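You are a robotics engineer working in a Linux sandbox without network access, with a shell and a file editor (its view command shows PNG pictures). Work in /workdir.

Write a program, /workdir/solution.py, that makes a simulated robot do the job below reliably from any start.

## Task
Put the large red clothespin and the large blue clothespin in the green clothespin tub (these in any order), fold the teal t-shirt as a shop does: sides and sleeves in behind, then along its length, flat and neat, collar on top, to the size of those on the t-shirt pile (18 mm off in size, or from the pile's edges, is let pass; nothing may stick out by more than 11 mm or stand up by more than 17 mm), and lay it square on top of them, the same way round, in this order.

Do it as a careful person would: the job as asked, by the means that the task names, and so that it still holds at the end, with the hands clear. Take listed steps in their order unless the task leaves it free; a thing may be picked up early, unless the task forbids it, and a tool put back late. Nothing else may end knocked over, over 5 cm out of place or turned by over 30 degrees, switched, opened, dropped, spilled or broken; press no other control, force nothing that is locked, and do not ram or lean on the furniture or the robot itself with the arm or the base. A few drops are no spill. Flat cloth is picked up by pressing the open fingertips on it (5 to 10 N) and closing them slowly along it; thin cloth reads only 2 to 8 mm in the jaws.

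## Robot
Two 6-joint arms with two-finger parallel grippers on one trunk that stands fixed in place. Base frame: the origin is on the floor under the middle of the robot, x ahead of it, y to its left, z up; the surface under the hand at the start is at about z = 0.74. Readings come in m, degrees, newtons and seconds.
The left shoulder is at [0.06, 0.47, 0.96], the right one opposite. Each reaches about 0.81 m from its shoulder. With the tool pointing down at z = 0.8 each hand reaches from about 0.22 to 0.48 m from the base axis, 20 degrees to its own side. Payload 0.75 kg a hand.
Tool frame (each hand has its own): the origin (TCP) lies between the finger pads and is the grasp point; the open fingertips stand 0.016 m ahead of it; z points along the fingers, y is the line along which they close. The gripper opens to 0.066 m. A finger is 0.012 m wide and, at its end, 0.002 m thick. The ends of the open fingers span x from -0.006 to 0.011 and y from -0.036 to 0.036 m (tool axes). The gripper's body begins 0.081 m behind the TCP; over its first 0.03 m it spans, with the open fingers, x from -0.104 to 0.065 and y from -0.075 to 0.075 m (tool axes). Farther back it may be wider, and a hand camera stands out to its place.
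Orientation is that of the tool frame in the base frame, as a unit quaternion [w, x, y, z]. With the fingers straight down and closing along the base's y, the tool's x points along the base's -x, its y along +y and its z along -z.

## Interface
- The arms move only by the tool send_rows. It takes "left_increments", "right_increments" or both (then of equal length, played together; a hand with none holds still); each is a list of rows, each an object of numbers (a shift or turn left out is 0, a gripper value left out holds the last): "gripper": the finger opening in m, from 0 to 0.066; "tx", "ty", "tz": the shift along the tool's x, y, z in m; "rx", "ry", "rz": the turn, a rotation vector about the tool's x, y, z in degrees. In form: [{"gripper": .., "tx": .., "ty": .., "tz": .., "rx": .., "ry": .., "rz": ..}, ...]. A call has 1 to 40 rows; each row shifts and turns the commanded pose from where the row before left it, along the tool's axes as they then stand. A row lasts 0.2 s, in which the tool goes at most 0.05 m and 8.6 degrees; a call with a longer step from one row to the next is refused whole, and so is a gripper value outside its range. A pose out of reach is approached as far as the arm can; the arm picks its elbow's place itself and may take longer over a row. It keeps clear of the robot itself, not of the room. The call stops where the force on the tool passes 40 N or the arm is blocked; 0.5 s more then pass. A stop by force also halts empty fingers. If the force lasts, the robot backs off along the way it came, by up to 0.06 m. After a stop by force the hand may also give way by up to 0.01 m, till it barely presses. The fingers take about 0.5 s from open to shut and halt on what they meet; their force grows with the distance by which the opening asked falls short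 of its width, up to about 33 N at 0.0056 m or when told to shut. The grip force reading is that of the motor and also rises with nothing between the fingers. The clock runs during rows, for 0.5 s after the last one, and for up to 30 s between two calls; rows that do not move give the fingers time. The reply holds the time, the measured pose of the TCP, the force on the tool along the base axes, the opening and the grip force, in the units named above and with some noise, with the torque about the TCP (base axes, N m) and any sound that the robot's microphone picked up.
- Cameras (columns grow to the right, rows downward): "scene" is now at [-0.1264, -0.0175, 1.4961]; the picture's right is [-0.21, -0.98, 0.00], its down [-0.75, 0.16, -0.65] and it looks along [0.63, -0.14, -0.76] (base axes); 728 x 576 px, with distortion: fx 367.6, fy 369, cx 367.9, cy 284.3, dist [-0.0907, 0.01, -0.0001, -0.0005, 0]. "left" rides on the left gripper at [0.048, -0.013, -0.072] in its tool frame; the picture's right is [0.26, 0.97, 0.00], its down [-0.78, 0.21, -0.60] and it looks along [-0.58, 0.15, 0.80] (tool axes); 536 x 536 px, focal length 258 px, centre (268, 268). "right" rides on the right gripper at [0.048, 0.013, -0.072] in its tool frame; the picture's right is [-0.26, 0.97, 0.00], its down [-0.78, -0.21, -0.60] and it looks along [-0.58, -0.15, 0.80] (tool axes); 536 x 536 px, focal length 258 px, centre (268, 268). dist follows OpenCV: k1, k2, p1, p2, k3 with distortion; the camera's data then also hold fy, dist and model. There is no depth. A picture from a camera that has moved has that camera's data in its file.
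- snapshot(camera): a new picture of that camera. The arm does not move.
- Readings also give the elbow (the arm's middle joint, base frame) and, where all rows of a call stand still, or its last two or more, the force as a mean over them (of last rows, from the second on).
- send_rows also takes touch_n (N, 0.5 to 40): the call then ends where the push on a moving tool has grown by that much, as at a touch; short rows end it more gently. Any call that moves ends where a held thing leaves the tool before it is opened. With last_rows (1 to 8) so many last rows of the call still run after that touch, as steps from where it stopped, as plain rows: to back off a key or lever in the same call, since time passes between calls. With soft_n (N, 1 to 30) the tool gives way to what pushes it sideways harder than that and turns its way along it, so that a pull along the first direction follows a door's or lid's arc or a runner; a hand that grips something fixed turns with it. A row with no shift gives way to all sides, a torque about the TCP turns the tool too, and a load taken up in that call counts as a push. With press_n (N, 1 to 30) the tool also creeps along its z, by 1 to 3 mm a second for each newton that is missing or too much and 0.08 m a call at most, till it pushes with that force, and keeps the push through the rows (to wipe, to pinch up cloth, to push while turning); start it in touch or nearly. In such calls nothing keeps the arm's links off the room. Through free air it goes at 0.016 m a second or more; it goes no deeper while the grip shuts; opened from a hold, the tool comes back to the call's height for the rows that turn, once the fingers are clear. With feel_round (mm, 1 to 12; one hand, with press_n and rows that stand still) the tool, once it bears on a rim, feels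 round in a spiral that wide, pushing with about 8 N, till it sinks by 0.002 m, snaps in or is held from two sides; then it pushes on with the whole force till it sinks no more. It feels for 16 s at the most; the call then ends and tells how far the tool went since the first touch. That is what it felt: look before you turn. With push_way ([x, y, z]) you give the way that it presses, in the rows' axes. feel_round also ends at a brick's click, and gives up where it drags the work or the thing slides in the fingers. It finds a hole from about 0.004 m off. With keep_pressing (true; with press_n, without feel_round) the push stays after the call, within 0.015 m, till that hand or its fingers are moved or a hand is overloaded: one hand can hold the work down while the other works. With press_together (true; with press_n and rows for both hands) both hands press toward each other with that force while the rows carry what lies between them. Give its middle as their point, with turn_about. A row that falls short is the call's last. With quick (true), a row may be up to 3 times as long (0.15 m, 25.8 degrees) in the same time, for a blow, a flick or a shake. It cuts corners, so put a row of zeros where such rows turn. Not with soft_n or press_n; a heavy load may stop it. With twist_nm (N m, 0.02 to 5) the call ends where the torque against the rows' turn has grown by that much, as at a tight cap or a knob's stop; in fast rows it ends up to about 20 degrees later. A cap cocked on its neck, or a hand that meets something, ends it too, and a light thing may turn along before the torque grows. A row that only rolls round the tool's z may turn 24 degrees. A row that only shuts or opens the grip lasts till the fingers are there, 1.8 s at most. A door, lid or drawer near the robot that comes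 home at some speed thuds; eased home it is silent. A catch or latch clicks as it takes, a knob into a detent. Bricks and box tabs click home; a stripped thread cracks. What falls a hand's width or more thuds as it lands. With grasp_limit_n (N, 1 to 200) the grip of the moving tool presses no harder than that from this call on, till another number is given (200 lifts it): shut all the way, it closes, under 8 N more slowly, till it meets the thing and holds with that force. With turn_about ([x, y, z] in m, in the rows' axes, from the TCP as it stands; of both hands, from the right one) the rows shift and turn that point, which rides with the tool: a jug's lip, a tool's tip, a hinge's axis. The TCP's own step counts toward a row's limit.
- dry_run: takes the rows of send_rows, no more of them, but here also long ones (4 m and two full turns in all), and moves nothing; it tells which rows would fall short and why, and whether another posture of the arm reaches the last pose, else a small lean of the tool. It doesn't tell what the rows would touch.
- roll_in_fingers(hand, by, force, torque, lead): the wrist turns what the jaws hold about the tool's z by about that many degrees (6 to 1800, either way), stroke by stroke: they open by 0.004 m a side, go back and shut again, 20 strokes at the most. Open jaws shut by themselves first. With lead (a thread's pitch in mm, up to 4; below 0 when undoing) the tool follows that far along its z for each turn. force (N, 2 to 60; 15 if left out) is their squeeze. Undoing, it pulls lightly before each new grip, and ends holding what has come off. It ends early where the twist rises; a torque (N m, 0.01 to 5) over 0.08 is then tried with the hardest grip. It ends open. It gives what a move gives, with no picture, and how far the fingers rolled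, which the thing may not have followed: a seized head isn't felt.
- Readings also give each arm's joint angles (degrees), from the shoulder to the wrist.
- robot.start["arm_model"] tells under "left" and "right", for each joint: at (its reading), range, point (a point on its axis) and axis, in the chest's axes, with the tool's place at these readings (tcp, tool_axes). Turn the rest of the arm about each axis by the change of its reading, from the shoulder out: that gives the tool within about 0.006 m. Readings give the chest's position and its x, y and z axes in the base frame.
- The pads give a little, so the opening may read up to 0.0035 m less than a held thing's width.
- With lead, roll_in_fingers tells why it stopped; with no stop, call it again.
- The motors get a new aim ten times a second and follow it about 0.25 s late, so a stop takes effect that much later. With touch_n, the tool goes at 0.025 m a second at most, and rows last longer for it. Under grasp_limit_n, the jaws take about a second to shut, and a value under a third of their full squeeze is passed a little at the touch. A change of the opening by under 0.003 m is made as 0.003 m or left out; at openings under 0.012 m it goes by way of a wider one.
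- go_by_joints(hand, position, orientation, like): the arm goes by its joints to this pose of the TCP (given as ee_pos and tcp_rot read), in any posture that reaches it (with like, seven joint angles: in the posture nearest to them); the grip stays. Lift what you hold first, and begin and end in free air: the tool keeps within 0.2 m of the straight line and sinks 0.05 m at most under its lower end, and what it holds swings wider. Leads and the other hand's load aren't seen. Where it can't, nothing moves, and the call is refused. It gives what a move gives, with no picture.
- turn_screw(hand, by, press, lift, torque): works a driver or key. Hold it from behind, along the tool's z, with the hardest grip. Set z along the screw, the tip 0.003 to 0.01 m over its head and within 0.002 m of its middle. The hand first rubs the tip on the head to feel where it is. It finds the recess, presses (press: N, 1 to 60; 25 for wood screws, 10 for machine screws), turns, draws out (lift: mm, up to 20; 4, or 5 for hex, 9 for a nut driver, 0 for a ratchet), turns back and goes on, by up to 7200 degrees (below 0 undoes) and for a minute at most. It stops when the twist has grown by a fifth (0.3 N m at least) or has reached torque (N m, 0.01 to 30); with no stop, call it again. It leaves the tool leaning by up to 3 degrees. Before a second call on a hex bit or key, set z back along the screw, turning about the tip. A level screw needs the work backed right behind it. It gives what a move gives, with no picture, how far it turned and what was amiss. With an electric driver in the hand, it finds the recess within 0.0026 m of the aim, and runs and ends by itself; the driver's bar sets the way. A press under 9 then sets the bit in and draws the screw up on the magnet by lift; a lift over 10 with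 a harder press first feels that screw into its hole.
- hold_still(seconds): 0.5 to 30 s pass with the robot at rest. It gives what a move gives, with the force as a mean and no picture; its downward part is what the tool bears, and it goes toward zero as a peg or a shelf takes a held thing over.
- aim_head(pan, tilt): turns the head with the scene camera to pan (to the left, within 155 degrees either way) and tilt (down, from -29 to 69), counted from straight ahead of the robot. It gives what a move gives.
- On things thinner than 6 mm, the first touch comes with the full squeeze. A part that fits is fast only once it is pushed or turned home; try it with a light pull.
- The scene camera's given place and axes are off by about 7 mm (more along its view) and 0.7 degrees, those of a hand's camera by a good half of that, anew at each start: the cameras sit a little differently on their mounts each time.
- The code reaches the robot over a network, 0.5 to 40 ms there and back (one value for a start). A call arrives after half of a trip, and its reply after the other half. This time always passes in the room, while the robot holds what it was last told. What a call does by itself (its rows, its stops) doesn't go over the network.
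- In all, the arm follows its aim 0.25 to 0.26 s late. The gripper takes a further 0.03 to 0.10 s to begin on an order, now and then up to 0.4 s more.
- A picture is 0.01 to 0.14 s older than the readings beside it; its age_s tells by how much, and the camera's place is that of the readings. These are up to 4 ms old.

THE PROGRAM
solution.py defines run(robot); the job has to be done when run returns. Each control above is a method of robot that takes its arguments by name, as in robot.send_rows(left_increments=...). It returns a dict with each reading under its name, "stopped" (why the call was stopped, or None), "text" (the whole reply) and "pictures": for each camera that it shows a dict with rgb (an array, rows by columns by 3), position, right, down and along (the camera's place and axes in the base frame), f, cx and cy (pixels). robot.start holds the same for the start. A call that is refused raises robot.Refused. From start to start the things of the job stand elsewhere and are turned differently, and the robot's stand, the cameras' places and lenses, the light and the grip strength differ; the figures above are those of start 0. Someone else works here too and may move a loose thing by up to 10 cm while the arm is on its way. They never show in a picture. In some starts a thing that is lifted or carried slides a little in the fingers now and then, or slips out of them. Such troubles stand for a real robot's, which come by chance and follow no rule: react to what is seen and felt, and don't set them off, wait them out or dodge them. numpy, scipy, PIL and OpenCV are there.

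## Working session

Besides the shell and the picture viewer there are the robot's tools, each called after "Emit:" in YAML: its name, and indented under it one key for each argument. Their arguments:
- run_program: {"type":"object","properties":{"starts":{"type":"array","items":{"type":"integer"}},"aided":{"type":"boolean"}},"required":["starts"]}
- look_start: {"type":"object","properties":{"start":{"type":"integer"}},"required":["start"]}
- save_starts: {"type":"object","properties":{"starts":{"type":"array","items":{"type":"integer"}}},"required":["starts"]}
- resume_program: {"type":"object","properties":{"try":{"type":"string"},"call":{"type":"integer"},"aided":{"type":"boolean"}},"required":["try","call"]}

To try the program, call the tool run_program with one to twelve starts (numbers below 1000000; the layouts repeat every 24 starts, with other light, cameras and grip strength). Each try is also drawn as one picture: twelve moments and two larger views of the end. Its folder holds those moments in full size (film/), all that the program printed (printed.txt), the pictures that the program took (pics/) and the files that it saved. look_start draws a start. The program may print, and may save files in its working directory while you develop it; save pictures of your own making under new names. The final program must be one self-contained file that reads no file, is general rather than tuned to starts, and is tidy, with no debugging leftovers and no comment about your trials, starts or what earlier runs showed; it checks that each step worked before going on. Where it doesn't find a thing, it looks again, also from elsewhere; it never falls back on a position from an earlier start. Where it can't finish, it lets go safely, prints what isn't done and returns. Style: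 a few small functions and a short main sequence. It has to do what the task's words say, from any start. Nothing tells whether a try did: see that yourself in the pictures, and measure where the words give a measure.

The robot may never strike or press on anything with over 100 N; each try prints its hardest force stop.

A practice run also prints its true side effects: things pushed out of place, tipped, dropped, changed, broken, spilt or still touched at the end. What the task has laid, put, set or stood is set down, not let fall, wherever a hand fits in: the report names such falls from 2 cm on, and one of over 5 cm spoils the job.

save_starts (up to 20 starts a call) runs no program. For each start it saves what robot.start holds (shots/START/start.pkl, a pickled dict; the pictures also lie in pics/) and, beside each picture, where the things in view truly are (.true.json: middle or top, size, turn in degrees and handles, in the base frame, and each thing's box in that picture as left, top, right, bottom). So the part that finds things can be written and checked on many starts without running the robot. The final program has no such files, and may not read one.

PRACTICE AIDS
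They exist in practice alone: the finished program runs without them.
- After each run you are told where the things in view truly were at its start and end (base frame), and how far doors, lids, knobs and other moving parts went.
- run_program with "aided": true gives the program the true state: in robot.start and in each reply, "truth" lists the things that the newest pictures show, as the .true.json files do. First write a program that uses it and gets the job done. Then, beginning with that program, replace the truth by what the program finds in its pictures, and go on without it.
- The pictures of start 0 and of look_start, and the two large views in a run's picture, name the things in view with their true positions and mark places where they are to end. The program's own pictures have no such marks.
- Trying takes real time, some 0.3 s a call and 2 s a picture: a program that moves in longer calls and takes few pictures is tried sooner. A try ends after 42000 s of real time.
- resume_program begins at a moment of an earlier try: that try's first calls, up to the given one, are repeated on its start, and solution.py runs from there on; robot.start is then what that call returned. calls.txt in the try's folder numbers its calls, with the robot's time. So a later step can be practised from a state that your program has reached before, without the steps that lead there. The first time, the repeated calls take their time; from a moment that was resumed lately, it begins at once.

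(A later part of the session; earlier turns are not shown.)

```bash
cd /workdir; cat src/b_sight.py
```

```text
# ---------------------------------------------------------------- pictures

def white_of(rgb):
    least = rgb.min(2)
    return np.median(rgb[least >= np.percentile(least, 95)], axis=0).astype(np.float32)


def project(pic, points):
    rays = np.asarray(points, float) - pic['position']
    depth = np.maximum(rays @ pic['along'], 1e-3)
    x, y = rays @ pic['right'] / depth, rays @ pic['down'] / depth
    k1, k2, p1, p2, k3 = pic.get('dist', np.zeros(5))
    r2 = np.minimum(x * x + y * y, 4.0)
    gain = 1 + r2 * (k1 + r2 * (k2 + r2 * k3))
    x, y = x * gain + 2 * p1 * x * y + p2 * (r2 + 2 * x * x), y * gain + 2 * p2 * x * y + p1 * (r2 + 2 * y * y)
    return np.stack([pic['cx'] + pic['f'] * x, pic['cy'] + pic.get('fy', pic['f']) * y], -1)


def view_of(pic, points):
    """The white-balanced colours that the picture shows at a grid of points."""
    pixels = project(pic, points).astype(np.float32)
    return cv2.remap(pic['rgb'].astype(np.float32) / pic['white'], pixels[..., 0], pixels[..., 1], cv2.INTER_LINEAR)


def square(half, step):
    steps = np.arange(-half, half + 1) * step
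    return np.stack(np.meshgrid(steps, steps, [0.0], indexing='ij'), -1)[:, :, 0]


def signs(pic, points, colour):
    """1 where the points have this colour, -1 where they show the bare table and 0 where something else is seen."""
    low, high, least = COLOURS[colour]
    hue, sat, val = cv2.split(cv2.cvtColor(cv2.GaussianBlur(view_of(pic, points), (0, 0), 0.8), cv2.COLOR_RGB2HSV))
    coloured = ((hue - low) % 360 < high - low) & (sat > least) & (val > 0.08)
    return np.where(coloured, 1, -1 * ((val > 0.3) & (sat <= least))).astype(np.float32)


def table_edges(pic):
    """The x of the table's front edge and the y of its left edge."""
    view = view_of(pic, GRID + UP * TABLE)
    white = (view.min(2) > 0.6) & (view.min(2) > 0.8 * view.max(2))
    front = np.argmax(white[:, abs(GRID[0, :, 1] + 0.1) < 0.4].mean(1) > 0.3)
    left = np.flatnonzero(white[front + 10:front + 200].mean(0) > 0.3).max(initial=0)
    return GRID[front, 0, 0], GRID[0, left, 1]


def footprint(pic, colour, points):
    """The signs of a rigid thing's colour, with its gaps filled and its height taken out."""
    _, width, *heights = THINGS[colour]
    brush = cv2.getStructuringElement(cv2.MORPH_ELLIPSE, (2 * int(width / 4 / CELL) + 1,) * 2)
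    layers = [signs(pic, points + UP * z, colour) for z in heights]
    return np.minimum(*(np.where(cv2.morphologyEx(layer.clip(0), cv2.MORPH_CLOSE, brush), 1, layer) for layer in layers))


def beyond(cells, colour, yaw):
    """How far the cells lie outside a rigid thing that stands in their middle."""
    length, width = THINGS[colour][:2]
    return np.maximum(abs(cells @ unit(yaw)) - length / 2, abs(cells @ unit(yaw + 90)) - width / 2)


def locate(pic, colour, points, least=0.4):
    """Middle and yaw of the rigid thing of this colour, or None: a rectangle is fitted to what is seen of it."""
    seen = footprint(pic, colour, points)

    def fit(yaw):
        out = beyond(square(45, CELL), colour, yaw)
        inside, around = (np.float32(band / band.sum()) for band in (abs(out + 0.006) < 0.006, abs(out - 0.006) < 0.006))
        score = cv2.filter2D(seen, -1, inside - around) * (cv2.filter2D(seen.clip(0), -1, inside) > 0.15)
        return score.max() / 2, yaw, score.argmax()

    rough = max(map(fit, range(-90, 90, 12)))[1]
    score, yaw, cell = max(map(fit, range(rough - 8, rough + 9, 2)))
    return (points.reshape(-1, 3)[cell], yaw) if score > least else None


def in_tub(pic, tub, colour):
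    cells = square(50, CELL)
    return (signs(pic, at(tub[0], 0.756) + cells, colour)[beyond(cells, 'green', tub[1]) < -0.004] > 0).sum() > 50


def offset(scene, close, point, colour):
    """How far from its place in the scene picture a hand's camera finds what lies round this point."""
    wide, narrow = signs(scene, point + square(65, 0.001), colour), signs(close, point + square(40, 0.001), colour)
    weight = np.exp(-(square(40, 1) ** 2).sum(2) / 1250).astype(np.float32)
    score = cv2.matchTemplate(cv2.GaussianBlur(wide, (0, 0), 2), narrow * weight, cv2.TM_CCORR)
    score /= (abs(narrow) * weight).sum() + 1
    best = (score - 1e-4 * (square(25, 1) ** 2).sum(2)).argmax()
    return -square(25, 0.001).reshape(-1, 3)[best] * (score.flat[best] > 0.7)


def mount_error(pic, pose, opening):
    """How far a hand's camera sits from its given place, told from where it sees the open fingertips."""
    rgb = cv2.GaussianBlur(pic['rgb'].astype(np.float32), (0, 0), 1.0) / white_of(pic['rgb'])
    dark = ((rgb.max(2) < 0.36) & (np.ptp(rgb, axis=2) < 0.06)).astype(np.uint8)
    labels = cv2.connectedComponents(cv2.morphologyEx(dark, cv2.MORPH_OPEN, np.ones((3, 3))))[1]
    rows, columns = np.nonzero(np.isin(labels, labels[400][labels[400] > 0]))
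    if not len(rows):
        return np.zeros(3)
    terms, shifts = [], []
    for side in (-1, 1):
        end = pose[:3] + rot(pose).apply([0.0066, side * (opening / 2 + 0.0011), 0.016])
        pixel = project(pic, end)
        score = np.where(np.hypot(columns - pixel[0], rows - pixel[1]) < 35, -rows - side * 0.6 * columns, -1e4)
        apex = score > score.max() - 1.5
        terms += [[-pic['f'], 0, pixel[0] - pic['cx']], [0, -pic['f'], pixel[1] - pic['cy']]]
        shifts += list(([columns[apex].mean(), rows[apex].mean()] - pixel) * ((end - pic['position']) @ pic['along']))
    error, misfit = np.linalg.lstsq(terms, shifts, rcond=None)[:2]
    return error if misfit[0] < 0.16 else np.zeros(3)


# ---------------------------------------------------------------- the shirt's outline

def cloth(pic, z=TABLE + 0.004, colour='teal', points=GRID):
    """The outline of the largest cloth of this colour, taken to lie at this height."""
    mask = (signs(pic, points + UP * z, colour) > 0).astype(np.uint8)
    line = max(cv2.findContours(mask, cv2.RETR_EXTERNAL, cv2.CHAIN_APPROX_NONE)[0], key=cv2.contourArea, default=[])
    need(len(line) > 100, f'the {colour} t-shirt is not seen')
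    return points[line[:, 0, 1], line[:, 0, 0]]


def box(outline):
    """Middle and yaw of the rectangle round a folded shirt whose collar points away from the robot."""
    middle, _, angle = cv2.minAreaRect(outline[:, :2].astype(np.float32))
    return at(middle, 0), near_angle(angle, 0, 90)


def area(outline):
    return cv2.contourArea(outline[:, :2].astype(np.float32))


def tip(outline, angle, depth=0.01):
    along = outline @ unit(angle)
    return outline[along > along.max() - depth].mean(0)


def inward(point, outline, by):
    way = outline.mean(0) - point
    return point + way / np.linalg.norm(way) * by


def ends(outline, origin, angle, aside):
    """Where a line along this angle, so far to the left of the origin, enters and leaves the outline."""
    off = abs((outline - origin) @ unit(angle + 90) - aside)
    along = (outline[off < off.min() + 0.005] - origin) @ unit(angle)
    return along.min(), along.max()


def hem_angle(outline):
    """The direction from hem to collar and how badly the outline's end there fits an open hem."""
    tree = cKDTree(outline)
    shape = np.array([(0, v) for v in np.linspace(-1, 1, 11)] + [(u, v) for u in np.linspace(0.03, 0.15, 5) for v in (-1, 1)])

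    def misfit(angle):
        u, v = unit(angle), unit(angle + 90)
        start = np.percentile(outline @ u, 5)
        across = outline[outline @ u < start + 0.1] @ v
        origin = u * start + v * (across.max() + across.min()) / 2
        return tree.query(origin + shape[:, :1] * u + shape[:, 1:] * v * 0.168)[0].mean()

    angle = min(range(-270, 90, 3), key=misfit)
    return angle, misfit(angle)


def side_line(outline, angle, side, low=0.04, high=0.19):
    """The hem end and the direction of the shirt's left (1) or right (-1) edge, as seen from the hem."""
    for _ in range(3):
        u, v = outline @ unit(angle), outline @ unit(angle + 90)
        start = np.percentile(u, 6)
        band = (u > start + low) & (u < start + high)
        need(band.any(), 'the t-shirt has no straight edge')
        band &= side * (v - (v[band].max() + v[band].min()) / 2) > 0
        angle += np.degrees(np.polyfit(u[band], v[band], 1)[0])
    return unit(angle) * np.percentile(outline @ unit(angle), 6) + unit(angle + 90) * np.median(outline[band] @ unit(angle + 90)), angle


def collar(outline, origin, angle):
    """The middle between the collar's two points, or None where they do not stand out."""
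    u, v = (outline - origin) @ unit(angle), (outline - origin) @ unit(angle + 90)
    sides = [outline[(s * v > 0.025) & (s * v < 0.085) & (u > SHIRT_LENGTH - 0.03)] for s in (1, -1)]
    if not all(map(len, sides)):
        return None
    a, b = (tip(side, angle, 0.003) for side in sides)
    middle = (a + b) / 2
    notch = (middle - origin) @ unit(angle) - ends(outline, origin, angle, (middle - origin) @ unit(angle + 90))[1]
    return middle if 0.085 < apart(a, b) < 0.13 and notch > 0.007 and abs((a - b) @ unit(angle)) < 0.025 else None


def front_rib(pic, neck, angle):
    """How much darker than the chest the arc is on which the collar's rib lies on the front."""
    arc = np.radians(np.linspace(-55, 55, 23))[:, None]
    radii = np.r_[np.linspace(-0.013, -0.003, 6), np.linspace(0.004, 0.018, 6)]

    def contrast(depth, aside):
        u, v = -(depth + radii) * np.cos(arc), aside + (0.064 + radii) * np.sin(arc)
        grey = view_of(pic, at(neck, TABLE + 0.005) + u[..., None] * unit(angle) + v[..., None] * unit(angle + 90))[..., 1]
        return np.median(1 - grey[:, :6].mean(1) / grey[:, 6:].mean(1))

    return max(contrast(depth, aside) for depth in np.arange(0.066, 0.086, 0.003) for aside in (-0.005, 0, 0.005))
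```

```bash
cd /workdir; cat src/c_arms.py
```

```text
# ---------------------------------------------------------------- the arms

def leg(poses, opening=None, step=0.045, rows=1):
    """A straight move of hands to their poses; hands that are only named stay where they are."""
    return poses if isinstance(poses, dict) else dict.fromkeys(poses), opening, step, rows


def rows_needed(start, goal, step):
    way = np.linspace(start, goal, 5)
    turn = 4 * max(np.degrees((rot(a).inv() * rot(b)).magnitude()) for a, b in zip(way, way[1:]))
    return int(np.ceil(max(np.linalg.norm((goal - start)[:3]) / step, turn / 8)))


def row(start, goal):
    back = rot(start).inv()
    numbers = *back.apply((goal - start)[:3]), *(back * rot(goal)).as_rotvec(degrees=True)
    return dict(zip(('tx', 'ty', 'tz', 'rx', 'ry', 'rz'), map(float, numbers)))


class Arms:
    """The robot, with the poses that it was last told and what is known of its cameras' errors."""

    def __init__(self, robot):
        self.robot, self.reading, self.errors = robot, robot.start, []
        self.aim = {h: self.pose(h) for h in HANDS}
        pictures = robot.start['pictures']
        self.white = {camera: white_of(pic['rgb']) for camera, pic in pictures.items()}
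        self.mount = {h: mount_error(pictures[h], self.pose(h), self.width(h)) for h in HANDS}

    def pose(self, hand):
        turn = Rot.from_quat(np.roll(self.reading[hand + '_tcp_rot'], -1))
        return pose_from(hand, self.reading[hand + '_ee_pos'], turn)

    def width(self, hand):
        return min(self.reading[hand + '_grip_width'], 0.066)

    def holds(self, hand):
        return 0.0008 < self.width(hand) < 0.02

    def look(self, camera='scene'):
        pic = {**self.robot.snapshot(camera=camera)['pictures'][camera], 'camera': camera, 'white': self.white[camera]}
        if camera == 'scene':
            error = np.median(self.errors[-7:] or [np.zeros(3)], axis=0)
        else:
            error = self.mount[camera] @ [pic['right'], pic['down'], pic['along']]
        return {**pic, 'error': error, 'position': pic['position'] + error}

    def learn(self, pic, off):
        """Notes that a hand found a thing so far from where the picture showed it."""
        if pic['camera'] == 'scene' and np.linalg.norm(off) < 0.035:
            self.errors.append(pic['error'] + off)

    def play(self, *legs):
        """Plays the legs one after the other; a leg that is out of reach is followed as far as it goes."""
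        rows = {h: [] for h in HANDS if any(h in poses for poses, *_ in legs)}
        widths, ends_at = {h: self.width(h) for h in rows}, [0]
        for poses, opening, step, count in legs:
            goals = {h: self.aim[h] if poses.get(h) is None else poses[h] for h in rows}
            count = max(count, *(rows_needed(self.aim[h], goals[h], step) for h in rows))
            for h in rows:
                way = np.linspace(self.aim[h], goals[h], count + 1)
                rows[h] += map(row, way, way[1:])
                if h in poses and opening is not None and abs(opening - widths[h]) > 0.001:
                    for one, width in zip(rows[h][-count:], np.linspace(widths[h], opening, count + 1)[1:]):
                        one['gripper'] = widths[h] = float(width)
            self.aim.update(goals)
            ends_at.append(ends_at[-1] + count)
        for first in range(0, ends_at[-1], 40):
            self.reading = self.robot.send_rows(**{h + '_increments': rows[h][first:first + 40] for h in rows})
            short = re.search(r'out of reach.*?row (\d+)', self.reading['text'])
            if short or self.reading['stopped']:
                self.aim.update({h: self.pose(h) for h in rows})
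                need(not self.reading['stopped'], self.reading['stopped'])
                done = np.searchsorted(ends_at, first + int(short[1]))
                return self.play(leg(list(legs[done - 1][0]), legs[done - 1][1]), *legs[done:])


def raised(poses, by):
    return {h: moved(h, pose, UP * by) for h, pose in poses.items()}


def park(arms, hands=HANDS):
    arms.play(leg(raised({h: arms.aim[h] for h in hands}, 0.07)),
              leg({h: pose_at([0.33, 0.5 * SIDE[h], 1.0], 0) for h in hands}))


def let_go(arms, opening=0.035, hands=HANDS):
    arms.play(leg({h: shifted(arms.aim[h], UP * 0.003) for h in hands}, opening, rows=2))
    park(arms, hands)


def trail(arms, hand):
    """Lets the cloth hang from one hand and draws it out over the table toward that hand's side."""
    side, yaw = SIDE[hand], arms.aim[hand][3]
    way = ((0.44, 0.05, 1.0), (0.42, -0.07, 1.28), (0.42, -0.07, 1.28), (0.4, 0.17, 1.07), (0.38, 0.38, 0.86))
    arms.play(*(leg({hand: reach(hand, [x, y * side, z], near_angle(yaw, -40 * side, 360), 20)}, rows=2) for x, y, z in way))


def put_down(arms):
    """After a miss: lowers whatever is still held, lets go and clears the view."""
    holding = [h for h in HANDS if arms.holds(h)]
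    with suppress(Miss):
        if len(holding) == 1 and arms.aim[holding[0]][2] > 0.87:
            let_go(arms, hands=[OTHER[holding[0]]])
            trail(arms, holding[0])
        if holding:
            arms.play(leg({h: moved(h, arms.aim[h], UP * min(0, 0.765 - arms.aim[h][2])) for h in holding}, step=0.02))
    with suppress(Miss):
        let_go(arms)


def attempt(arms, tries, step, *args):
    for tries_left in reversed(range(tries)):
        try:
            return step(arms, *args)
        except Miss:
            put_down(arms)
            if not tries_left:
                raise


# ---------------------------------------------------------------- clothespins and tub

def find(arms, colour, site):
    """A picture that shows a rigid thing, and its place; the hands' cameras help where the head's does not see it."""
    for camera in ('scene', *HANDS):
        if camera in HANDS:
            arms.play(leg({camera: reach(camera, [0.42, 0.22 * SIDE[camera], 1.05], 0)}))
        pic = arms.look(camera)
        if camera in HANDS:
            park(arms, [camera])
        place = locate(pic, colour, GRID[:, GRID[0, :, 1] < site.left])
        if place:
            return pic, place
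    raise Miss(f'nothing {colour} is seen')


def take(arms, pose, lift, thinnest):
    poses = {'left': shifted(pose, at(arms.aim['left'] - arms.pose('left'), 0) * 0.5)}
    arms.play(leg(raised(poses, 0.03)), leg(poses, step=0.015), leg(['left'], 0.0), leg(raised(poses, lift), step=0.03))
    need(thinnest < arms.width('left') < 0.022, 'the grip is empty')


def take_pin(arms, site, colour):
    """Comes down on a clothespin, looking at it again from two heights, and lifts it."""
    def on_pin(middle, yaw):
        return reach('left', at(middle, 0.757), near_angle(yaw, radial('left', middle)))

    pic, seen = find(arms, colour, site)
    pin = seen
    for height in (0.09, 0.035):
        poses = {'left': on_pin(*pin)}
        arms.play(leg(raised(poses, 0.09), 0.045), leg(raised(poses, height)))
        pin = locate(arms.look('left'), colour, pin[0] + square(90, CELL))
        need(pin, f'the {colour} clothespin is not where it was seen')
    arms.learn(pic, pin[0] - seen[0])
    take(arms, on_pin(*pin), 0.075, 0.01)


def over_tub(arms, site, tub, pose_for, opening=None):
    """Brings the left hand over the tub and follows it if it has been moved meanwhile."""
    for _ in range(4):
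        arms.play(leg(raised({'left': pose_for(*tub)}, 0.07), opening))
        before, tub = tub, locate(arms.look(), 'green', tub[0] + square(100, CELL), 0.3)
        if tub is None:
            arms.play(leg({'left': reach('left', [0.32, site.left - 0.08, 0.85])}))
            tub = find(arms, 'green', site)[1]
        elif apart(before[0], tub[0]) < 0.025 and abs(near_angle(before[1] - tub[1], 0)) < 15:
            return tub
    raise Miss('the tub is not where it was seen')


def stow_pin(arms, site, colour, aside):
    def in_lane(middle, yaw):
        yaw = near_angle(yaw, radial('left', middle))
        pose = reach('left', at(middle + unit(yaw + 90) * aside, 0.759), yaw)
        return moved('left', pose, at(pose[4:], 0) * 0.0002)

    pic, tub = find(arms, 'green', site)
    if in_tub(pic, tub, colour):
        return
    take_pin(arms, site, colour)
    tub = over_tub(arms, site, tub, in_lane)
    need(arms.holds('left'), f'the {colour} clothespin slipped out')
    poses = {'left': shifted(in_lane(*tub), at(arms.aim['left'] - arms.pose('left'), 0) * 0.5)}
    arms.play(leg(raised(poses, 0.06)), leg(poses, step=0.02), leg(['left'], 0.025), leg(raised(poses, 0.09)))
    need(in_tub(arms.look('left'), tub, colour), f'the {colour} clothespin is not in the tub')
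    park(arms, ['left'])


def carry_tub(arms, site, goal):
    """Carries the tub by its nearer long wall, just clear of the table."""
    def on_wall(middle, yaw):
        way = radial('left', (middle + goal) / 2)
        wall = middle - unit(near_angle(yaw + 90, way)) * 0.046
        pose = moved('left', reach('left', at(wall, 0.777), near_angle(yaw, way)), goal - middle)
        return shifted(pose, middle - goal)

    tub = over_tub(arms, site, find(arms, 'green', site)[1], on_wall, 0.035)
    take(arms, on_wall(*tub), 0.015, 0.0008)
    poses = {'left': shifted(on_wall(*tub), goal - tub[0])}
    arms.play(leg(raised(poses, 0.015), step=0.03), leg(poses))
    let_go(arms, hands=['left'])
    need(apart(find(arms, 'green', site)[1][0], goal) < 0.035, 'the tub is not where it should be')
```

```bash
cd /workdir; cat src/d_shirt.py
```

```text
# ---------------------------------------------------------------- pinching cloth

def on_cloth(hand, point, yaw=None):
    """The fingertips on a point of the table, leaning if they can so that both touch it."""
    way = radial(hand, point)
    if yaw is not None and abs(near_angle(yaw, way) - way) < 40:
        way = near_angle(yaw, way)
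    pose = reach(hand, point + UP * (TABLE + 0.012), yaw, toward=way)
    return shifted(pose, point + UP * TABLE - tips(pose))


def sunk(poses, opening, depth):
    """The poses with their lower fingertips this far below what they stand on."""
    return {h: landed(pose, opening, tips(pose)[2] - depth) for h, pose in poses.items()}


def hover(arms, poses, opening):
    """Holds the open hands just over the cloth and corrects their poses for what the arms lag."""
    low = sunk(poses, opening, 0)
    arms.play(leg(raised(low, 0.075), opening), leg(raised(low, 0.027)))
    return {h: shifted(pose, (arms.aim[h] - arms.pose(h))[:3] * [0.6, 0.6, 0.8]) for h, pose in poses.items()}


def nip(arms, poses, opening, least):
    """Presses the open fingertips on the cloth and closes them slowly along it, harder where they catch too little."""
    hands = list(poses)
    for press in (0.012, 0.018, 0.025):
        arms.play(leg(sunk(poses, opening, -0.015), opening), leg(sunk(poses, opening, press - 0.003), step=0.015),
                  leg(sunk(poses, 0.014, press + 0.003), 0.014, rows=3), leg(sunk(poses, 0, press), 0.0))
        poses = {h: pose for h, pose in poses.items() if arms.width(h) < least}
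        if not poses or press > 0.02:
            break
        opening = min(opening + 0.007, 0.066)
        arms.play(leg(sunk(poses, 0, 0), 0.03, rows=2), leg(sunk(poses, opening, -0.03), opening))
    need(all(map(arms.holds, hands)), 'the fingers caught no cloth')


def pinch(arms, scene, points, yaws=None, least=0.0015):
    """Takes the cloth at these points, which each hand looks for again from close by."""
    poses = hover(arms, {h: on_cloth(h, point, yaws and yaws[h]) for h, point in points.items()}, 0.042)
    for hand, point in points.items():
        off = offset(scene, arms.look(hand), point + UP * (TABLE + 0.006), 'teal')
        arms.learn(scene, off)
        poses[hand] = shifted(poses[hand], off)
    nip(arms, poses, 0.042, least)
    return {h: at(tips(pose), 0) for h, pose in poses.items()}


def carry(arms, *legs):
    arms.play(*legs)
    need(all(map(arms.holds, HANDS)), 'the t-shirt slipped out')


# ---------------------------------------------------------------- laying the shirt out

def lay_toward(arms, site):
    """Lifts the shirt between both hands and lays it down toward the robot."""
    left, right = (at(tips(arms.aim[h]), 0) for h in HANDS)
    span, angle, yaws = apart(left, right), near_angle(heading(left - right), 90, 360), {h: arms.aim[h][3] for h in HANDS}

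    def hold(point, z, part=1.0, lean=0):
        turn = (92 - angle) * part
        return leg(pair(point, span, angle + turn, z, {h: yaws[h] + turn / 2 for h in HANDS}, lean), step=0.04)

    carry(arms, hold((left + right) / 2, 0.9, 0.1), hold([0.48, site.y + 0.06], 1.15, 0.55, 20),
          hold([0.68, site.y], 1.2, lean=20), leg(HANDS, rows=2),
          *(hold([site.near + x, site.y], z) for x, z in ((0.36, 1.1), (0.18, 0.91), (0.04, 0.79), (0, 0.768))))
    let_go(arms)


def take_trailing(arms, holder, angle):
    """Draws the shirt out with one hand and takes the tip that trails with the other."""
    trail(arms, holder)
    scene = arms.look()
    outline = cloth(scene)
    pinch(arms, scene, {OTHER[holder]: inward(tip(outline, angle), outline, 0.012)})


def spread(arms, site, scene, outline, twice):
    """Draws a heap out by a tip, takes the tip that trails and lays the shirt down between the two."""
    first = inward(tip(outline, 85), outline, 0.016)
    if apart(first, SHOULDER['left']) > 0.695:
        pinch(arms, scene, {'right': first})
        carry_on = reach('right', [0.45, 0.08, 0.775], arms.aim['right'][3])
        arms.play(leg(raised({'right': arms.aim['right']}, 0.05)), leg({'right': carry_on}, step=0.03))
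        let_go(arms, hands=['right'])
        scene = arms.look()
        outline = cloth(scene)
        first = inward(tip(outline, 85), outline, 0.016)
    pinch(arms, scene, {'left': first}, {'left': heading(first - outline.mean(0)) - 105})
    take_trailing(arms, 'left', -90 if twice else -50)
    if twice:
        arms.play(leg({'left': moved('left', arms.aim['left'], -UP * 0.09)}))
        let_go(arms, hands=['left'])
        take_trailing(arms, 'right', 90)
    lay_toward(arms, site)


def turn_over(arms, site, scene, outline):
    """Lays a shirt that is spread askew down anew, by its far tip and the end that lies farther from it."""
    far = tip(outline, 0)
    end = max(tip(outline, 90), tip(outline, -90), key=lambda point: apart(point, far))
    points = sorted((inward(point, outline, 0.012) for point in (far, end)), key=lambda point: -point[1])
    pinch(arms, scene, dict(zip(HANDS, points)))
    lay_toward(arms, site)


def lay_by_hem(arms, site, scene, outline, angle):
    """Lets the shirt hang from the hem's corners and lays it down away from the robot."""
    corners = [inward(tip(outline, angle + 180 + aside), outline, 0.008) for aside in (-45, 45)]
    points = pinch(arms, scene, dict(zip(HANDS, sorted(corners, key=lambda point: -point[1]))))
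    span, end = apart(*points.values()), min(site.near + 0.39, 0.685)
    way = ((0.47, 1.0, 20), (0.32, 1.27, 35), (0.2, 1.27, 35), (0.2, 1.27, 35), (0.28, 1.16, 25),
           (end - 0.17, 0.91, 20), (end - 0.04, 0.79, 20), (end, 0.765, 20))
    carry(arms, *(leg(pair([x, site.y * (0.7 - x) / 0.5], span, 90, z, lean=lean), rows=2) for x, z, lean in way))
    let_go(arms)


def lay_by_side(arms, site, scene, outline, angle, side):
    """Takes one side by hem and shoulder and lays it nearest to the robot, the collar to the right."""
    corner, angle = side_line(outline, angle, side)
    u, v = unit(angle), unit(angle + 90) * side
    hem = corner - v * 0.016 + u * (ends(outline, corner, angle, -0.022 * side)[0] + 0.016)
    shoulder = corner - v * 0.027 + u * (ends(outline, corner, angle, -0.022 * side)[1] - 0.014)
    while apart(hem, SHOULDER['left']) > 0.68 and apart(hem, corner) < 0.08:
        hem = hem + u * 0.003
    while shoulder[0] < site.near and apart(shoulder, corner) > 0.33:
        shoulder = shoulder - u * 0.003
    pinch(arms, scene, {'left': hem, 'right': shoulder})
    lay_toward(arms, site)


def fold_lines(outline, angle):
    """The frame of a shirt that lies crosswise, taken from its far edge, and its neck (or None)."""
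    corner, angle = side_line(outline, angle, 1)
    origin = corner - unit(angle + 90) * BODY_WIDTH / 2
    return origin, angle, collar(outline, origin, angle)


def next_move(scene, outline, moves):
    """The step and its arguments that bring the shirt nearer to lying flat and crosswise, front up."""
    (angle, misfit), size = hem_angle(outline), area(outline)
    if misfit < 0.008 and abs(angle + 90) < 30 and size > 0.11:
        origin, angle, neck = fold_lines(outline, angle)
        ready = size > 0.145 and neck is not None and abs((neck - origin) @ unit(angle + 90)) < 0.035
        return None if ready and front_rib(scene, neck, angle) > 0.06 else (lay_by_side, angle, 1)
    if misfit < 0.008 and abs(angle + 180) < 30 and np.ptp(outline @ unit(angle)) > 0.435:
        return lay_by_side, angle, -1
    if misfit < (0.011 if size > 0.085 else 0.008) and abs(near_angle(angle, 0)) < 60:
        return lay_by_hem, angle
    return (turn_over,) if size > 0.075 and np.ptp(outline[:, 1]) > 0.42 else (spread, bool(moves))


def lay_out(arms, site):
    moves = []
    while len(moves) < 16:
        scene = arms.look()
        outline = cloth(scene)
        move = next_move(scene, outline, moves)
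        if move is None:
            return scene
        step, *args = (spread, True) if moves[-3:] == [move[0]] * 3 else move
        moves.append(step)
        with suppress(Miss):
            attempt(arms, 1, step, site, scene, outline, *args)
    raise Miss('the t-shirt does not come to lie flat')


# ---------------------------------------------------------------- folding

def take_far_fold(arms, scene):
    """Lifts the shirt at hem and shoulder by the line on which its far side is to fold; returns that line's length."""
    outline = cloth(scene)
    origin, angle, neck = fold_lines(outline, hem_angle(outline)[0])
    u, v = unit(angle), unit(angle + 90)
    at_hem, at_shoulder = FAR_FOLD['left'], FAR_FOLD['right'] + np.clip((neck - origin) @ v, -0.02, 0.02)
    points = {'left': origin + v * at_hem + u * (ends(outline, origin, angle, at_hem)[0] + 0.014),
              'right': origin + v * at_shoulder + u * (ends(outline, origin, angle, at_shoulder)[1] - 0.017)}
    yaws = {'left': angle, 'right': angle + 180}
    points = pinch(arms, scene, points, yaws, 0.0033)
    span = apart(*points.values()) + 0.014
    carry(arms, leg(pair(sum(points.values()) / 2 - v * 0.04, span, angle + 180, 0.9, yaws), step=0.035))
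    return span


def far_fold_at(site, span, x, z, backs=(0, 0), step=0.03):
    """The held line so far beyond the strip's near edge and above the table."""
    u, v = unit(STRIP_ANGLE), unit(STRIP_ANGLE + 90)
    return leg({h: reach(h, at(site.strip, TABLE + z) + u * along + v * (x + FAR_FOLD[h] - 0.19 - back), STRIP_ANGLE + 90 - 90 * SIDE[h])
                for h, along, back in zip(HANDS, (-0.228, span - 0.228), backs)}, step=step)


def lay_in_z(arms, site, span, down, back, backs):
    """Lets the shirt hang from its far fold and lays it down in a Z, so that both sides go in behind."""
    carry(arms, far_fold_at(site, span, 0.15, 0.2, step=0.04), far_fold_at(site, span, *down[0], backs, 0.04), leg(HANDS, rows=2),
          *(far_fold_at(site, span, x, z, backs, 0.027) for x, z in down[1:]),
          *(far_fold_at(site, span, x, z, step=0.022) for x, z in back))


def fold_sides(arms, site, scene):
    span = take_far_fold(arms, scene)
    lay_in_z(arms, site, span, ((0.205, 0.413), (0.115, 0.358), (0.035, 0.278), (-0.05, 0.198), (-0.035, 0.168)),
             ((0.074, 0.116), (0.13, 0.066), (0.19, 0.028)), (0, 0.016))
    let_go(arms, 0.022)


def edges(outline, origin, angle, stations):
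    """How far to the left of a line the outline's right and left edges lie, at these distances along it."""
    return np.array([ends(outline, origin + unit(angle) * along, angle + 90, 0) for along in stations])


def strip_of(scene):
    """Outline, direction and cross-fold middle of the shirt with its sides folded in."""
    outline = cloth(scene, TABLE + 0.008)
    corners, angles = zip(*(side_line(outline, STRIP_ANGLE, side, 0.08, 0.36) for side in (1, -1)))
    origin, angle = np.mean(corners, 0), np.mean(angles)
    length = ((outline - origin) @ unit(angle)).max()
    need(length > SHIRT_LENGTH - 0.03 and np.ptp(outline @ unit(angle + 90)) < PILE_WIDTH + 0.03, 'the sides are not folded in')
    return outline, angle, origin + unit(angle) * (length / 2 - 0.002)


def take_middle(arms, outline, angle, middle):
    """Pinches all layers of the strip on its cross fold, a hand near each edge."""
    points = {h: at(middle, TABLE) + unit(angle + 90) * (edge - SIDE[h] * INSET) - unit(radial(h, middle)) * 0.005
              for h, edge in zip(('right', 'left'), ends(outline, middle, angle + 90, 0))}
    poses = {h: straddling(h, points[h], angle, 35, 0, (1, 5, 5)) for h in HANDS}
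    nip(arms, hover(arms, poses, BITE), BITE, 0.0056)


class Hang:
    """The strip as it hangs folded in half between the hands."""

    def __init__(self, arms, angle, middle):
        v = unit(angle + 90)
        self.asides = {h: (tips(arms.pose(h)) - middle) @ v for h in HANDS}
        self.outs = {h: -SIDE[h] * np.degrees(np.arcsin(rot(arms.aim[h]).apply(UP) @ v)) for h in HANDS}
        self.roll, self.wider = 22, 0.013

    def at(self, point, z, angle, pitch=0, roll=1.0, part=1.0, step=0.03):
        return leg({h: straddling(h, at(point, z) + unit(angle + 90) * (self.asides[h] + SIDE[h] * part * self.wider / 2), angle,
                                  self.outs[h] + roll * self.roll, pitch, (1, 1.2, 3)) for h in HANDS}, step=step)

    def over(self, pile, along, height, pitch, roll=1.0, step=0.022):
        return self.at(pile[0] + unit(pile[1]) * (along - PILE_LENGTH / 2), PILE_TOP + height, pile[1], pitch, roll, step=step)


def lift_middle(arms, hang, angle, middle, pile):
    turn = pile[1] - angle
    carry(arms, hang.at(middle, 0.82, angle, roll=0, part=0.5, step=0.02),
          hang.at([0.37, middle[1] - 0.03], 0.99, angle + turn * 0.2, 8, 0.1), hang.at([0.41, 0.03], 1.055, angle + turn * 0.55, 15, 0.2),
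          hang.at([0.47, -0.06], 1.06, angle + turn * 0.9, 28, 0.6))


def drape(arms, hang, pile):
    """Lets the hanging ends down on the pile's far edge and draws the fold to its near edge."""
    carry(arms, hang.over(pile, 0.252, 0.272, 38, step=0.035), leg(HANDS, rows=2), hang.over(pile, 0.252, 0.24, 36),
          hang.over(pile, 0.235, 0.205, 32), hang.over(pile, 0.17, 0.15, 26), hang.over(pile, 0.1, 0.085, 19, 0.8),
          hang.over(pile, 0.045, 0.04, 15, 0.6), hang.over(pile, 0.014, 0.018, 14, 0.5, 0.015))


def lay_on_pile(arms, strip, pile):
    """Lifts the strip, which folds it in half, and draws it over the pile with the hem's half below."""
    outline, angle, middle = strip
    take_middle(arms, outline, angle, middle)
    hang = Hang(arms, angle, middle)
    lift_middle(arms, hang, angle, middle, pile)
    drape(arms, hang, pile)
    leave_fold(arms)


def leave_fold(arms):
    arms.play(leg(HANDS, 0.024, rows=3),
              leg({h: moved(h, arms.aim[h], UP * 0.007 - rot(arms.aim[h]).apply(UP) * 0.035) for h in HANDS}, step=0.014))
    park(arms)


# ---------------------------------------------------------------- the pile

def see_pile(arms, colour='orange', z=PILE_TOP):
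    arms.play(leg({'right': reach('right', [0.6, -0.6, 1.12], 0)}))
    return cloth(arms.look(), z, colour, GRID[GRID[:, 0, 0] < 0.85][:, GRID[0, :, 1] < 0.05])


def push_pile(arms, pile, goal, lean):
    """Pushes the pile's side with both fingertips, along the arc that ends at the goal."""
    (centre, yaw), turn = pile, goal[1] - pile[1]
    chord = (goal[0] - centre) / np.sinc(turn / 360)
    along, across = chord @ unit(yaw + turn / 2), chord @ unit(yaw + turn / 2 + 90)
    side = np.copysign(1, across)
    lever = np.clip((0.008 * np.radians(turn) - side * PILE_WIDTH / 2 * along) / (side * max(abs(across), 0.01)), -0.06, 0.06)

    def at_side(part, gap, height=0.002):
        now, mean = yaw + turn * part, yaw + turn * part / 2
        point = centre + (unit(mean) * along + unit(mean + 90) * across) * part * np.sinc(part * turn / 360)
        point = point + unit(now) * lever - unit(now + 90) * side * (PILE_WIDTH / 2 + gap)
        pose = moved('right', pose_at(at(point, 0.76), now + 90 * side, lean, now + 90 * side), toward=now)
        opening = min(0.066, 0.007 / (1e-6 + abs(rot(pose).apply([0, 1, 0])[2])))
        pose = landed(tips_over(pose, point), opening, TABLE + 0.002)
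        return leg({'right': moved('right', pose, UP * (height - 0.002))}, opening, 0.02 if height < 0.01 else 0.045)

    arms.play(at_side(0, 0.043, 0.12), at_side(0, 0.043), *(at_side(part, 0.012 - 0.01 * part) for part in np.linspace(0, 1, 8)),
              at_side(1, 0.037), at_side(1, 0.037, 0.12))


def move_pile(arms, pile, goal, covered=False):
    """The pile goes square to the side that is pushed, so a long way is made of two arcs."""
    for _ in range(5):
        way, stage = goal[0] - pile[0], goal
        if abs(way @ unit(pile[1] + 90)) < 0.02:
            break
        if np.linalg.norm(way) > 0.19:
            yaw = np.clip(2 * near_angle(heading(way) - 90, 0) - (pile[1] + goal[1]) / 2, -33, 33)
            stage = pile[0] + unit((pile[1] + yaw) / 2 + 90) * way[1] * 0.55, yaw
        push_pile(arms, pile, stage, 22 if covered else 15)
        pile = box(see_pile(arms, 'teal', PILE_TOP + 0.012) if covered else see_pile(arms))
    return pile


def fold_onto_pile(arms, site):
    fold_sides(arms, site, lay_out(arms, site))
    strip = strip_of(arms.look())
    home = box(see_pile(arms))
    pile = move_pile(arms, home, (at([max(0.41, site.near + 0.112), strip[0][:, 1].min() - 0.098], 0), 14))
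    try:
        attempt(arms, 1, lay_on_pile, strip, pile)
    except Miss:
        move_pile(arms, pile, home)
        raise
    return pile, home


# ---------------------------------------------------------------- the job

class Site:
    """The table's left edge, and the nearest x and the middle y of the room in which the shirt is laid out."""

    def __init__(self, arms):
        front, self.left = table_edges(arms.look())
        self.near = max(0.285, front + 0.028)
        self.strip = at([max(0.4, front + 0.185), min(0.14, self.left - 0.26)], 0)
        self.y = np.clip(see_pile(arms)[:, 1].max() + 0.29, 0, 0.06)
        park(arms, ['right'])


def run(robot):
    arms = Arms(robot)
    todo = ['put the clothespins in the tub', 'fold the t-shirt onto the pile', 'put the pile back', 'put the tub back']
    try:
        robot.aim_head(pan=0, tilt=46)
        park(arms)
        site = Site(arms)
        attempt(arms, 4, stow_pin, site, 'red', -0.014)
        attempt(arms, 4, stow_pin, site, 'blue', 0.014)
        todo.pop(0)
        tub_home = find(arms, 'green', site)[1][0]
        aside = min(0.43, site.left - 0.08)
        attempt(arms, 3, carry_tub, site, at([0.83 - 0.4 * aside, aside], 0))
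        pile, home = attempt(arms, 3, fold_onto_pile, site)
        todo.pop(0)
        move_pile(arms, pile, home, covered=True)
        todo.pop(0)
        attempt(arms, 3, carry_tub, site, tub_home)
    except (Miss, robot.Refused) as trouble:
        put_down(arms)
        print(f'Not done: {"; ".join(todo)} ({trouble})')
```

```bash
cd /workdir; cat dev/hooks.py dev/x.py dev/view.py dev/pk.py dev/b.sh; cat /tmp/t.py; ls runs | tail -15
```

```text
# ================================================================ development hooks
import sys, time
LAYOUT = {(0.553, 0.215): 0, (0.531, 0.215): 1, (0.615, 0.159): 2, (0.46, 0.087): 3, (0.554, 0.218): 4, (0.544, 0.256): 5, (0.586, 0.096): 6, (0.534, 0.153): 7, (0.541, 0.194): 8, (0.449, 0.037): 9, (0.465, 0.265): 10, (0.522, 0.044): 11, (0.604, 0.17): 12, (0.545, 0.276): 13, (0.592, 0.271): 14, (0.564, 0.336): 15, (0.532, 0.129): 16, (0.576, 0.312): 17, (0.461, 0.0): 18, (0.631, 0.127): 19, (0.571, 0.119): 20, (0.639, 0.137): 21, (0.577, 0.123): 22, (0.463, 0.253): 23}
DEV = type('Dev', (), dict(n=0, t0=time.time(), truth=None, tags={}, arms=None, layout=None))

def log(*a):
    with open('log.txt', 'a') as f: f.write(' '.join(str(np.round(x, 3)) if isinstance(x, (np.ndarray, float)) else str(x) for x in a) + '\n')

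class Spy:
    def __init__(s, robot): s.robot, s.start, s.Refused = robot, robot.start, robot.Refused
    def __getattr__(s, name):
        def call(**kw):
            r = getattr(s.robot, name)(**kw); DEV.n += 1
            for t in r.get('truth', []):
                if 'teal' in t['name']: DEV.truth = t
            if name == 'send_rows':
                A = DEV.arms; A.reading = r
                for h in HANDS:
                    if h + '_increments' in kw:
                        p = A.pose(h)
                        log(f"#{DEV.n} t={r['t']} r={time.time()-DEV.t0:.0f} {h[0]} {np.round(p[:3],3)} {np.round(p[3:]).astype(int)} err={np.round((p-A.aim[h])[:3]*1000).astype(int)} F={r[h+'_wrist_force']} w={A.width(h)}")
                x = ' | '.join(l for l in r['text'].split('\n') if not l.startswith(('left_', 'right_', 'chest', 'head', 'stops so far', 'left joints', 'right joints', 't:')))
                if x: log('   !!', x[:220])
            return r
        return call

_look, _init = Arms.look, Arms.__init__
def _new_init(s, robot):
    DEV.arms = s; _init(s, robot)
def _new_look(s, camera='scene', tag=None):
    pic = _look(s, camera)
    if tag is None:
        f = sys._getframe(1)
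        while f.f_code.co_name in ('hover', 'pinch', 'wrapped'): f = f.f_back
        name = f.f_code.co_name.replace('_', '') + ('' if camera == 'scene' else camera[0].upper())
        DEV.tags[name] = DEV.tags.get(name, -1) + 1; tag = f'{name}{DEV.tags[name]}'
    t = DEV.truth
    log(f"#{DEV.n} snap {camera} {tag}", *([f"own={t['own_corners']} neck={t['neck']} open={t['lies_open']} top={t['top_z']}", t.get('corners') if tag.startswith('end') else ''] if t and camera == 'scene' else []), pic['error'] if camera == 'scene' else '')
    np.savez_compressed(f'tag_{tag}.npz', **{k: np.array(v) for k, v in pic.items() if k in ('white', 'rgb', 'position', 'right', 'down', 'along', 'f', 'fy', 'cx', 'cy', 'dist')})
    return pic
Arms.look, Arms.__init__ = _new_look, _new_init

def brief(x):
    if isinstance(x, np.ndarray): return np.round(x, 3).tolist() if x.size < 7 else '[..]'
    if isinstance(x, (float, np.floating)): return round(float(x), 3)
    if isinstance(x, dict): return 'pic' if 'rgb' in x else {k: brief(v) for k, v in x.items()}
    if isinstance(x, (tuple, list)): return [brief(v) for v in x]
    if isinstance(x, Arms): return 'A'
    if hasattr(x, '__name__'): return x.__name__
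    return brief(vars(x)) if hasattr(x, '__dict__') else x

def trace(name, enter=True):
    f = globals()[name]
    def wrapped(*a, **k):
        if enter: log('>>', name, brief(a[1:]))
        try: r = f(*a, **k)
        except Miss as m:
            log('MISS', name, m); raise
        if r is not None or not enter: log('<<', name, brief(r))
        return r
    wrapped.__name__ = name; globals()[name] = wrapped

def start_tracing():
    for n in 'stow_pin carry_tub spread turn_over lay_by_hem lay_by_side fold_sides take_middle lay_on_pile push_pile put_down pinch'.split(): trace(n)
    for n in 'locate in_tub offset hem_angle fold_lines front_rib box strip_of table_edges'.split(): trace(n, False)

_run = run
def run(robot):
    T = {t['name']: t for t in robot.start.get('truth', [])}
    if 'peg tub' in T: DEV.layout = LAYOUT.get(tuple(T['peg tub']['top'][:2]))
    if 'experiment' in globals(): experiment()
    start_tracing()
    _run(Spy(robot))

def experiment():
    global INSET, BITE, lay_on_pile, attempt, fold_sides
    L = DEV.layout; k = {0: 0, 1: 1, 3: 2, 4: 3, 5: 4, 6: 5, 23: 6, 10: 7, 15: 8, 16: 9, 17: 10, 7: 11}.get(L, 0)
    INSET, BITE = (0.036, 0.028, 0.044)[k % 3], (0.05, 0.06)[k // 3 % 2]
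    log('VARIANT', INSET, BITE)
    LOW = ((0.074, 0.116), (0.13, 0.066), (0.19, 0.028)); ARC = ((0.08, 0.18), (0.14, 0.135), (0.18, 0.07), (0.19, 0.028))
    Z = dict(old=(((0.205, 0.413), (0.115, 0.358), (0.035, 0.278), (-0.05, 0.198), (-0.035, 0.168)), LOW),
             arc=(((0.205, 0.413), (0.115, 0.358), (0.035, 0.278), (-0.02, 0.215), (0.0, 0.2)), ARC),
             near=(((0.165, 0.413), (0.075, 0.358), (-0.005, 0.278), (-0.06, 0.215), (-0.04, 0.18)), LOW),
             nearc=(((0.165, 0.413), (0.075, 0.358), (-0.005, 0.278), (-0.03, 0.22), (-0.01, 0.2)), ARC))
    def widths(arms, site, tag):
        e = edges(cloth(arms.look('scene', tag), TABLE + 0.008), site.strip, STRIP_ANGLE, (-0.222, -0.19, -0.12, -0.04, 0.04, 0.12, 0.17))
        log('EDGES', tag, 'near', (e[:, 0] * 1000).astype(int), 'far', (e[:, 1] * 1000).astype(int))
        return e
    def fold_sides(arms, site, scene):
        span = take_far_fold(arms, scene); score = {}
        names = [['old', 'arc', 'near'], ['arc', 'nearc', 'old'], ['near', 'old', 'nearc']][k % 3]
        for i, name in enumerate(names):
            lay_in_z(arms, site, span, *Z[name], (0, 0.016))
            e = widths(arms, site, f'z{name}')
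            score[name] = abs(e[:, 0] + 0.103).mean() + 0.5 * abs(e[:, 0] + 0.103).max()
            if i == 0:
                carry(arms, far_fold_at(site, span, 0.22, 0.028, step=0.012)); widths(arms, site, 'zpull')
        best = min(score, key=score.get); log('BEST', best, score)
        if best != name: lay_in_z(arms, site, span, *Z[best], (0, 0.016)); widths(arms, site, 'zbest')
        let_go(arms, 0.022); widths(arms, site, 'zfree')
    def packet(arms, pile, tag):
        o = cloth(arms.look('scene', tag), PILE_TOP + 0.014)
        e = edges(o, pile[0], pile[1], (-0.1, -0.05, 0, 0.05, 0.085)); f = edges(o, pile[0], pile[1] - 90, (-0.08, -0.055, 0, 0.055, 0.08))
        log('PACKET', tag, 'R', (e[:, 0] * 1000).astype(int), 'L', (e[:, 1] * 1000).astype(int), 'near', (f[:, 0] * 1000).astype(int), 'far', (f[:, 1] * 1000).astype(int))
    def lay_on_pile(arms, strip, pile):
        outline, angle, middle = strip
        take_middle(arms, outline, angle, middle)
        hang = Hang(arms, angle, middle)
        log('HANG', brief(hang), 'du', [round((tips(arms.pose(h)) - middle) @ unit(angle), 3) for h in HANDS])
        lift_middle(arms, hang, angle, middle, pile)
        tries = [(8, 0.013), (38, 0.013), (22, 0.004), (22, 0.022)]
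        for i, (hang.roll, hang.wider) in enumerate([(22, 0.013)] + tries[k % 4:] + tries[:k % 4] + [(22, 0.013)]):
            if i: carry(arms, hang.over(pile, 0.11, 0.15, 20, 0.8, 0.04))
            drape(arms, hang, pile)
            packet(arms, pile, f'm{hang.roll}_{round(hang.wider * 1000)}' + 'b' * (i == 5))
        leave_fold(arms); packet(arms, pile, 'end0')
        c, yaw = pile
        with suppress(Miss):
            p = pose_at(at(c + unit(yaw + 90) * 0.23, 0.778), yaw - 90, 25, yaw - 90)
            arms.play(leg({'left': moved('left', p, UP * 0.1)}, 0.066), leg({'left': moved('left', p)}))
            arms.look('left', 'side0')
            park(arms, ['left'])
    _attempt = attempt
    def attempt(arms, tries, step, *args):
        return _attempt(arms, 1 if step.__name__ == 'fold_onto_pile' else tries, step, *args)
"""view.py run starts tags [x0 x1 y0 y1 res z]: top views of tagged pictures, one row a start"""
import sys, glob, os; sys.path.insert(0,'/workdir/dev')
from cam import *
def tagged(d,t):
    f=f'{d}/tag_{t}.npz'
    if not os.path.exists(f): return None
    return {k:(v if v.ndim else float(v)) for k,v in np.load(f).items()}
def panel(d,t,box):
    x0,x1,y0,y1,res,z=box; raw=t.startswith('@'); p=tagged(d,t.lstrip('@'))
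    H,W=len(np.arange(x1,x0,-res)),len(np.arange(y1,y0,-res))
    if p is None: return np.zeros((H,W,3),np.uint8)
    if raw:
        im=p['rgb']
        if im.shape[1]>600: im=im[20:450,150:650]
        im=cv2.resize(im,(W,H),interpolation=cv2.INTER_AREA)
    else:
        im=ortho(p,z,x0,x1,y0,y1,res)
        for x in np.arange(-1,1.01,0.1):
            r=int(round((x1-x)/res)); c=int(round((y1-x)/res))
            if 0<=r<H: im[r,::6]=(255,0,255)
            if 0<=c<W: im[::6,c]=(255,0,255)
    im=im.copy(); cv2.putText(im,d.split('start')[-1]+' '+t,(3,13),0,0.45,(0,0,0),1,cv2.LINE_AA)
    return im[:,:,::-1]
if __name__=='__main__':
    run=sys.argv[1]; starts=sys.argv[2].split(','); tags=sys.argv[3].split(',')
    box=[0.2,0.8,-0.33,0.33,0.0025,0.745]; cols=int(os.environ.get('COLS',0))
    for k,v in enumerate(sys.argv[4:]): box[k]=float(v)
    if starts==['all']: starts=sorted([d.split('start')[-1] for d in glob.glob(f'/workdir/runs/{run}_start*')],key=int)
    ims=[panel(f'/workdir/runs/{run}_start{s}',t,box) for s in starts for t in tags]
    cols=cols or len(tags)
    while len(ims)%cols: ims.append(np.zeros_like(ims[0]))
    cv2.imwrite('/tmp/m.png',np.vstack([np.hstack(ims[k:k+cols]) for k in range(0,len(ims),cols)]))
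"""pk.py run starts tags: packets in the pile's frame (last seen pile pose before the lay)"""
import sys,re; sys.path.insert(0,'/workdir/dev')
from view import *
import types
S=types.ModuleType('S'); exec(''.join(open(f'/workdir/src/{f}.py').read() for f in ('a_geometry','b_sight')),S.__dict__)
run=sys.argv[1]; starts=sys.argv[2].split(','); tags=sys.argv[3].split(','); res=float(os.environ.get('RES',0.0014)); half=int(0.165/res)
if starts==['all']: starts=sorted([d.split('start')[-1] for d in glob.glob(f'/workdir/runs/{run}_start*')],key=int)
ims=[]
for s in starts:
    d=f'/workdir/runs/{run}_start{s}'; log=open(d+'/log.txt').read()
    if '>> lay_on_pile' not in log: continue
    for t in tags:
        p=tagged(d,t); im=np.zeros((2*half+1,2*half+1,3),np.uint8)
        if p is not None:
            i=log.index(f'snap scene {t} '); c,yaw=eval(re.findall(r'<< box (.*)',log[:i])[-1]); m=re.search(r'top=(\S+)',log[i:log.index('\n',i)])
            g=S.square(half,res); pts=S.at(c,0.795)-g[...,:1]*S.unit(yaw)-g[...,1:2]*S.unit(yaw+90)
            im=np.clip(S.view_of(p,pts)*250,0,255).astype(np.uint8)[:,:,::-1].copy()
            a,b=int(0.122/res),int(0.1075/res)
            for y in (-a,a): im[half+y,half-b:half+b:4]=(255,0,255)
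            for x in (-b,b): im[half-a:half+a:4,half+x]=(255,0,255)
            cv2.putText(im,f'{s} {t} {m and m[1]}',(2,13),0,0.45,(0,0,200),1,cv2.LINE_AA)
        ims.append(im)
cols=int(os.environ.get('COLS',0)) or len(tags)
while len(ims)%cols: ims.append(np.zeros_like(ims[0]))
cv2.imwrite('/tmp/m.png',np.vstack([np.hstack(ims[k:k+cols]) for k in range(0,len(ims),cols)]))
#!/bin/sh
cd /workdir && python3 dev/mk.py src/a_geometry.py src/b_sight.py src/c_arms.py src/d_shirt.py dev/hooks.py "$@" && python3 -c "import solution"
import sys,re,types; sys.path.insert(0,'/workdir/dev')
from view import *
S=types.ModuleType('S'); exec(''.join(open(f'/workdir/src/{f}.py').read() for f in ('a_geometry','b_sight')),S.__dict__)
res=0.0008; half=200; ims=[]
for s in (0,16,17,4):
    d=f'/workdir/runs/024_start{s}'; log=open(d+'/log.txt').read(); i=log.index('>> lay_on_pile')
    t=re.findall(r'snap scene (seepile\d+)',log[:i])[-1]; c,yaw=eval(re.findall(r'<< box (.*)',log[:i])[-1]); row=[]
    for tag,z in ((t,0.778),('end0',0.795)):
        p=tagged(d,tag); g=S.square(half,res); pts=S.at(c,z)-g[...,:1]*S.unit(yaw)-g[...,1:2]*S.unit(yaw+90)
        im=np.clip(S.view_of(p,pts)*260,0,255).astype(np.uint8)[:,:,::-1].copy(); a,b=int(0.122/res),int(0.1075/res)
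        for y in (-a,a): im[half+y,half-b:half+b:4]=(255,0,255)
        for x in (-b,b): im[half-a:half+a:4,half+x]=(255,0,255)
        row.append(im)
    p=tagged(d,'side0'); row.append(cv2.resize(np.clip(p['rgb']/p['white']*230,0,255).astype(np.uint8)[::-1,::-1,::-1][20:320],(401,225)))
    ims.append(np.vstack(row))
cv2.imwrite('/tmp/m.png',np.hstack(ims))
023_start5
023_start6
023_start7
024_start0
024_start1
024_start10
024_start15
024_start16
024_start17
024_start23
024_start3
024_start4
024_start5
024_start6
024_start7
```

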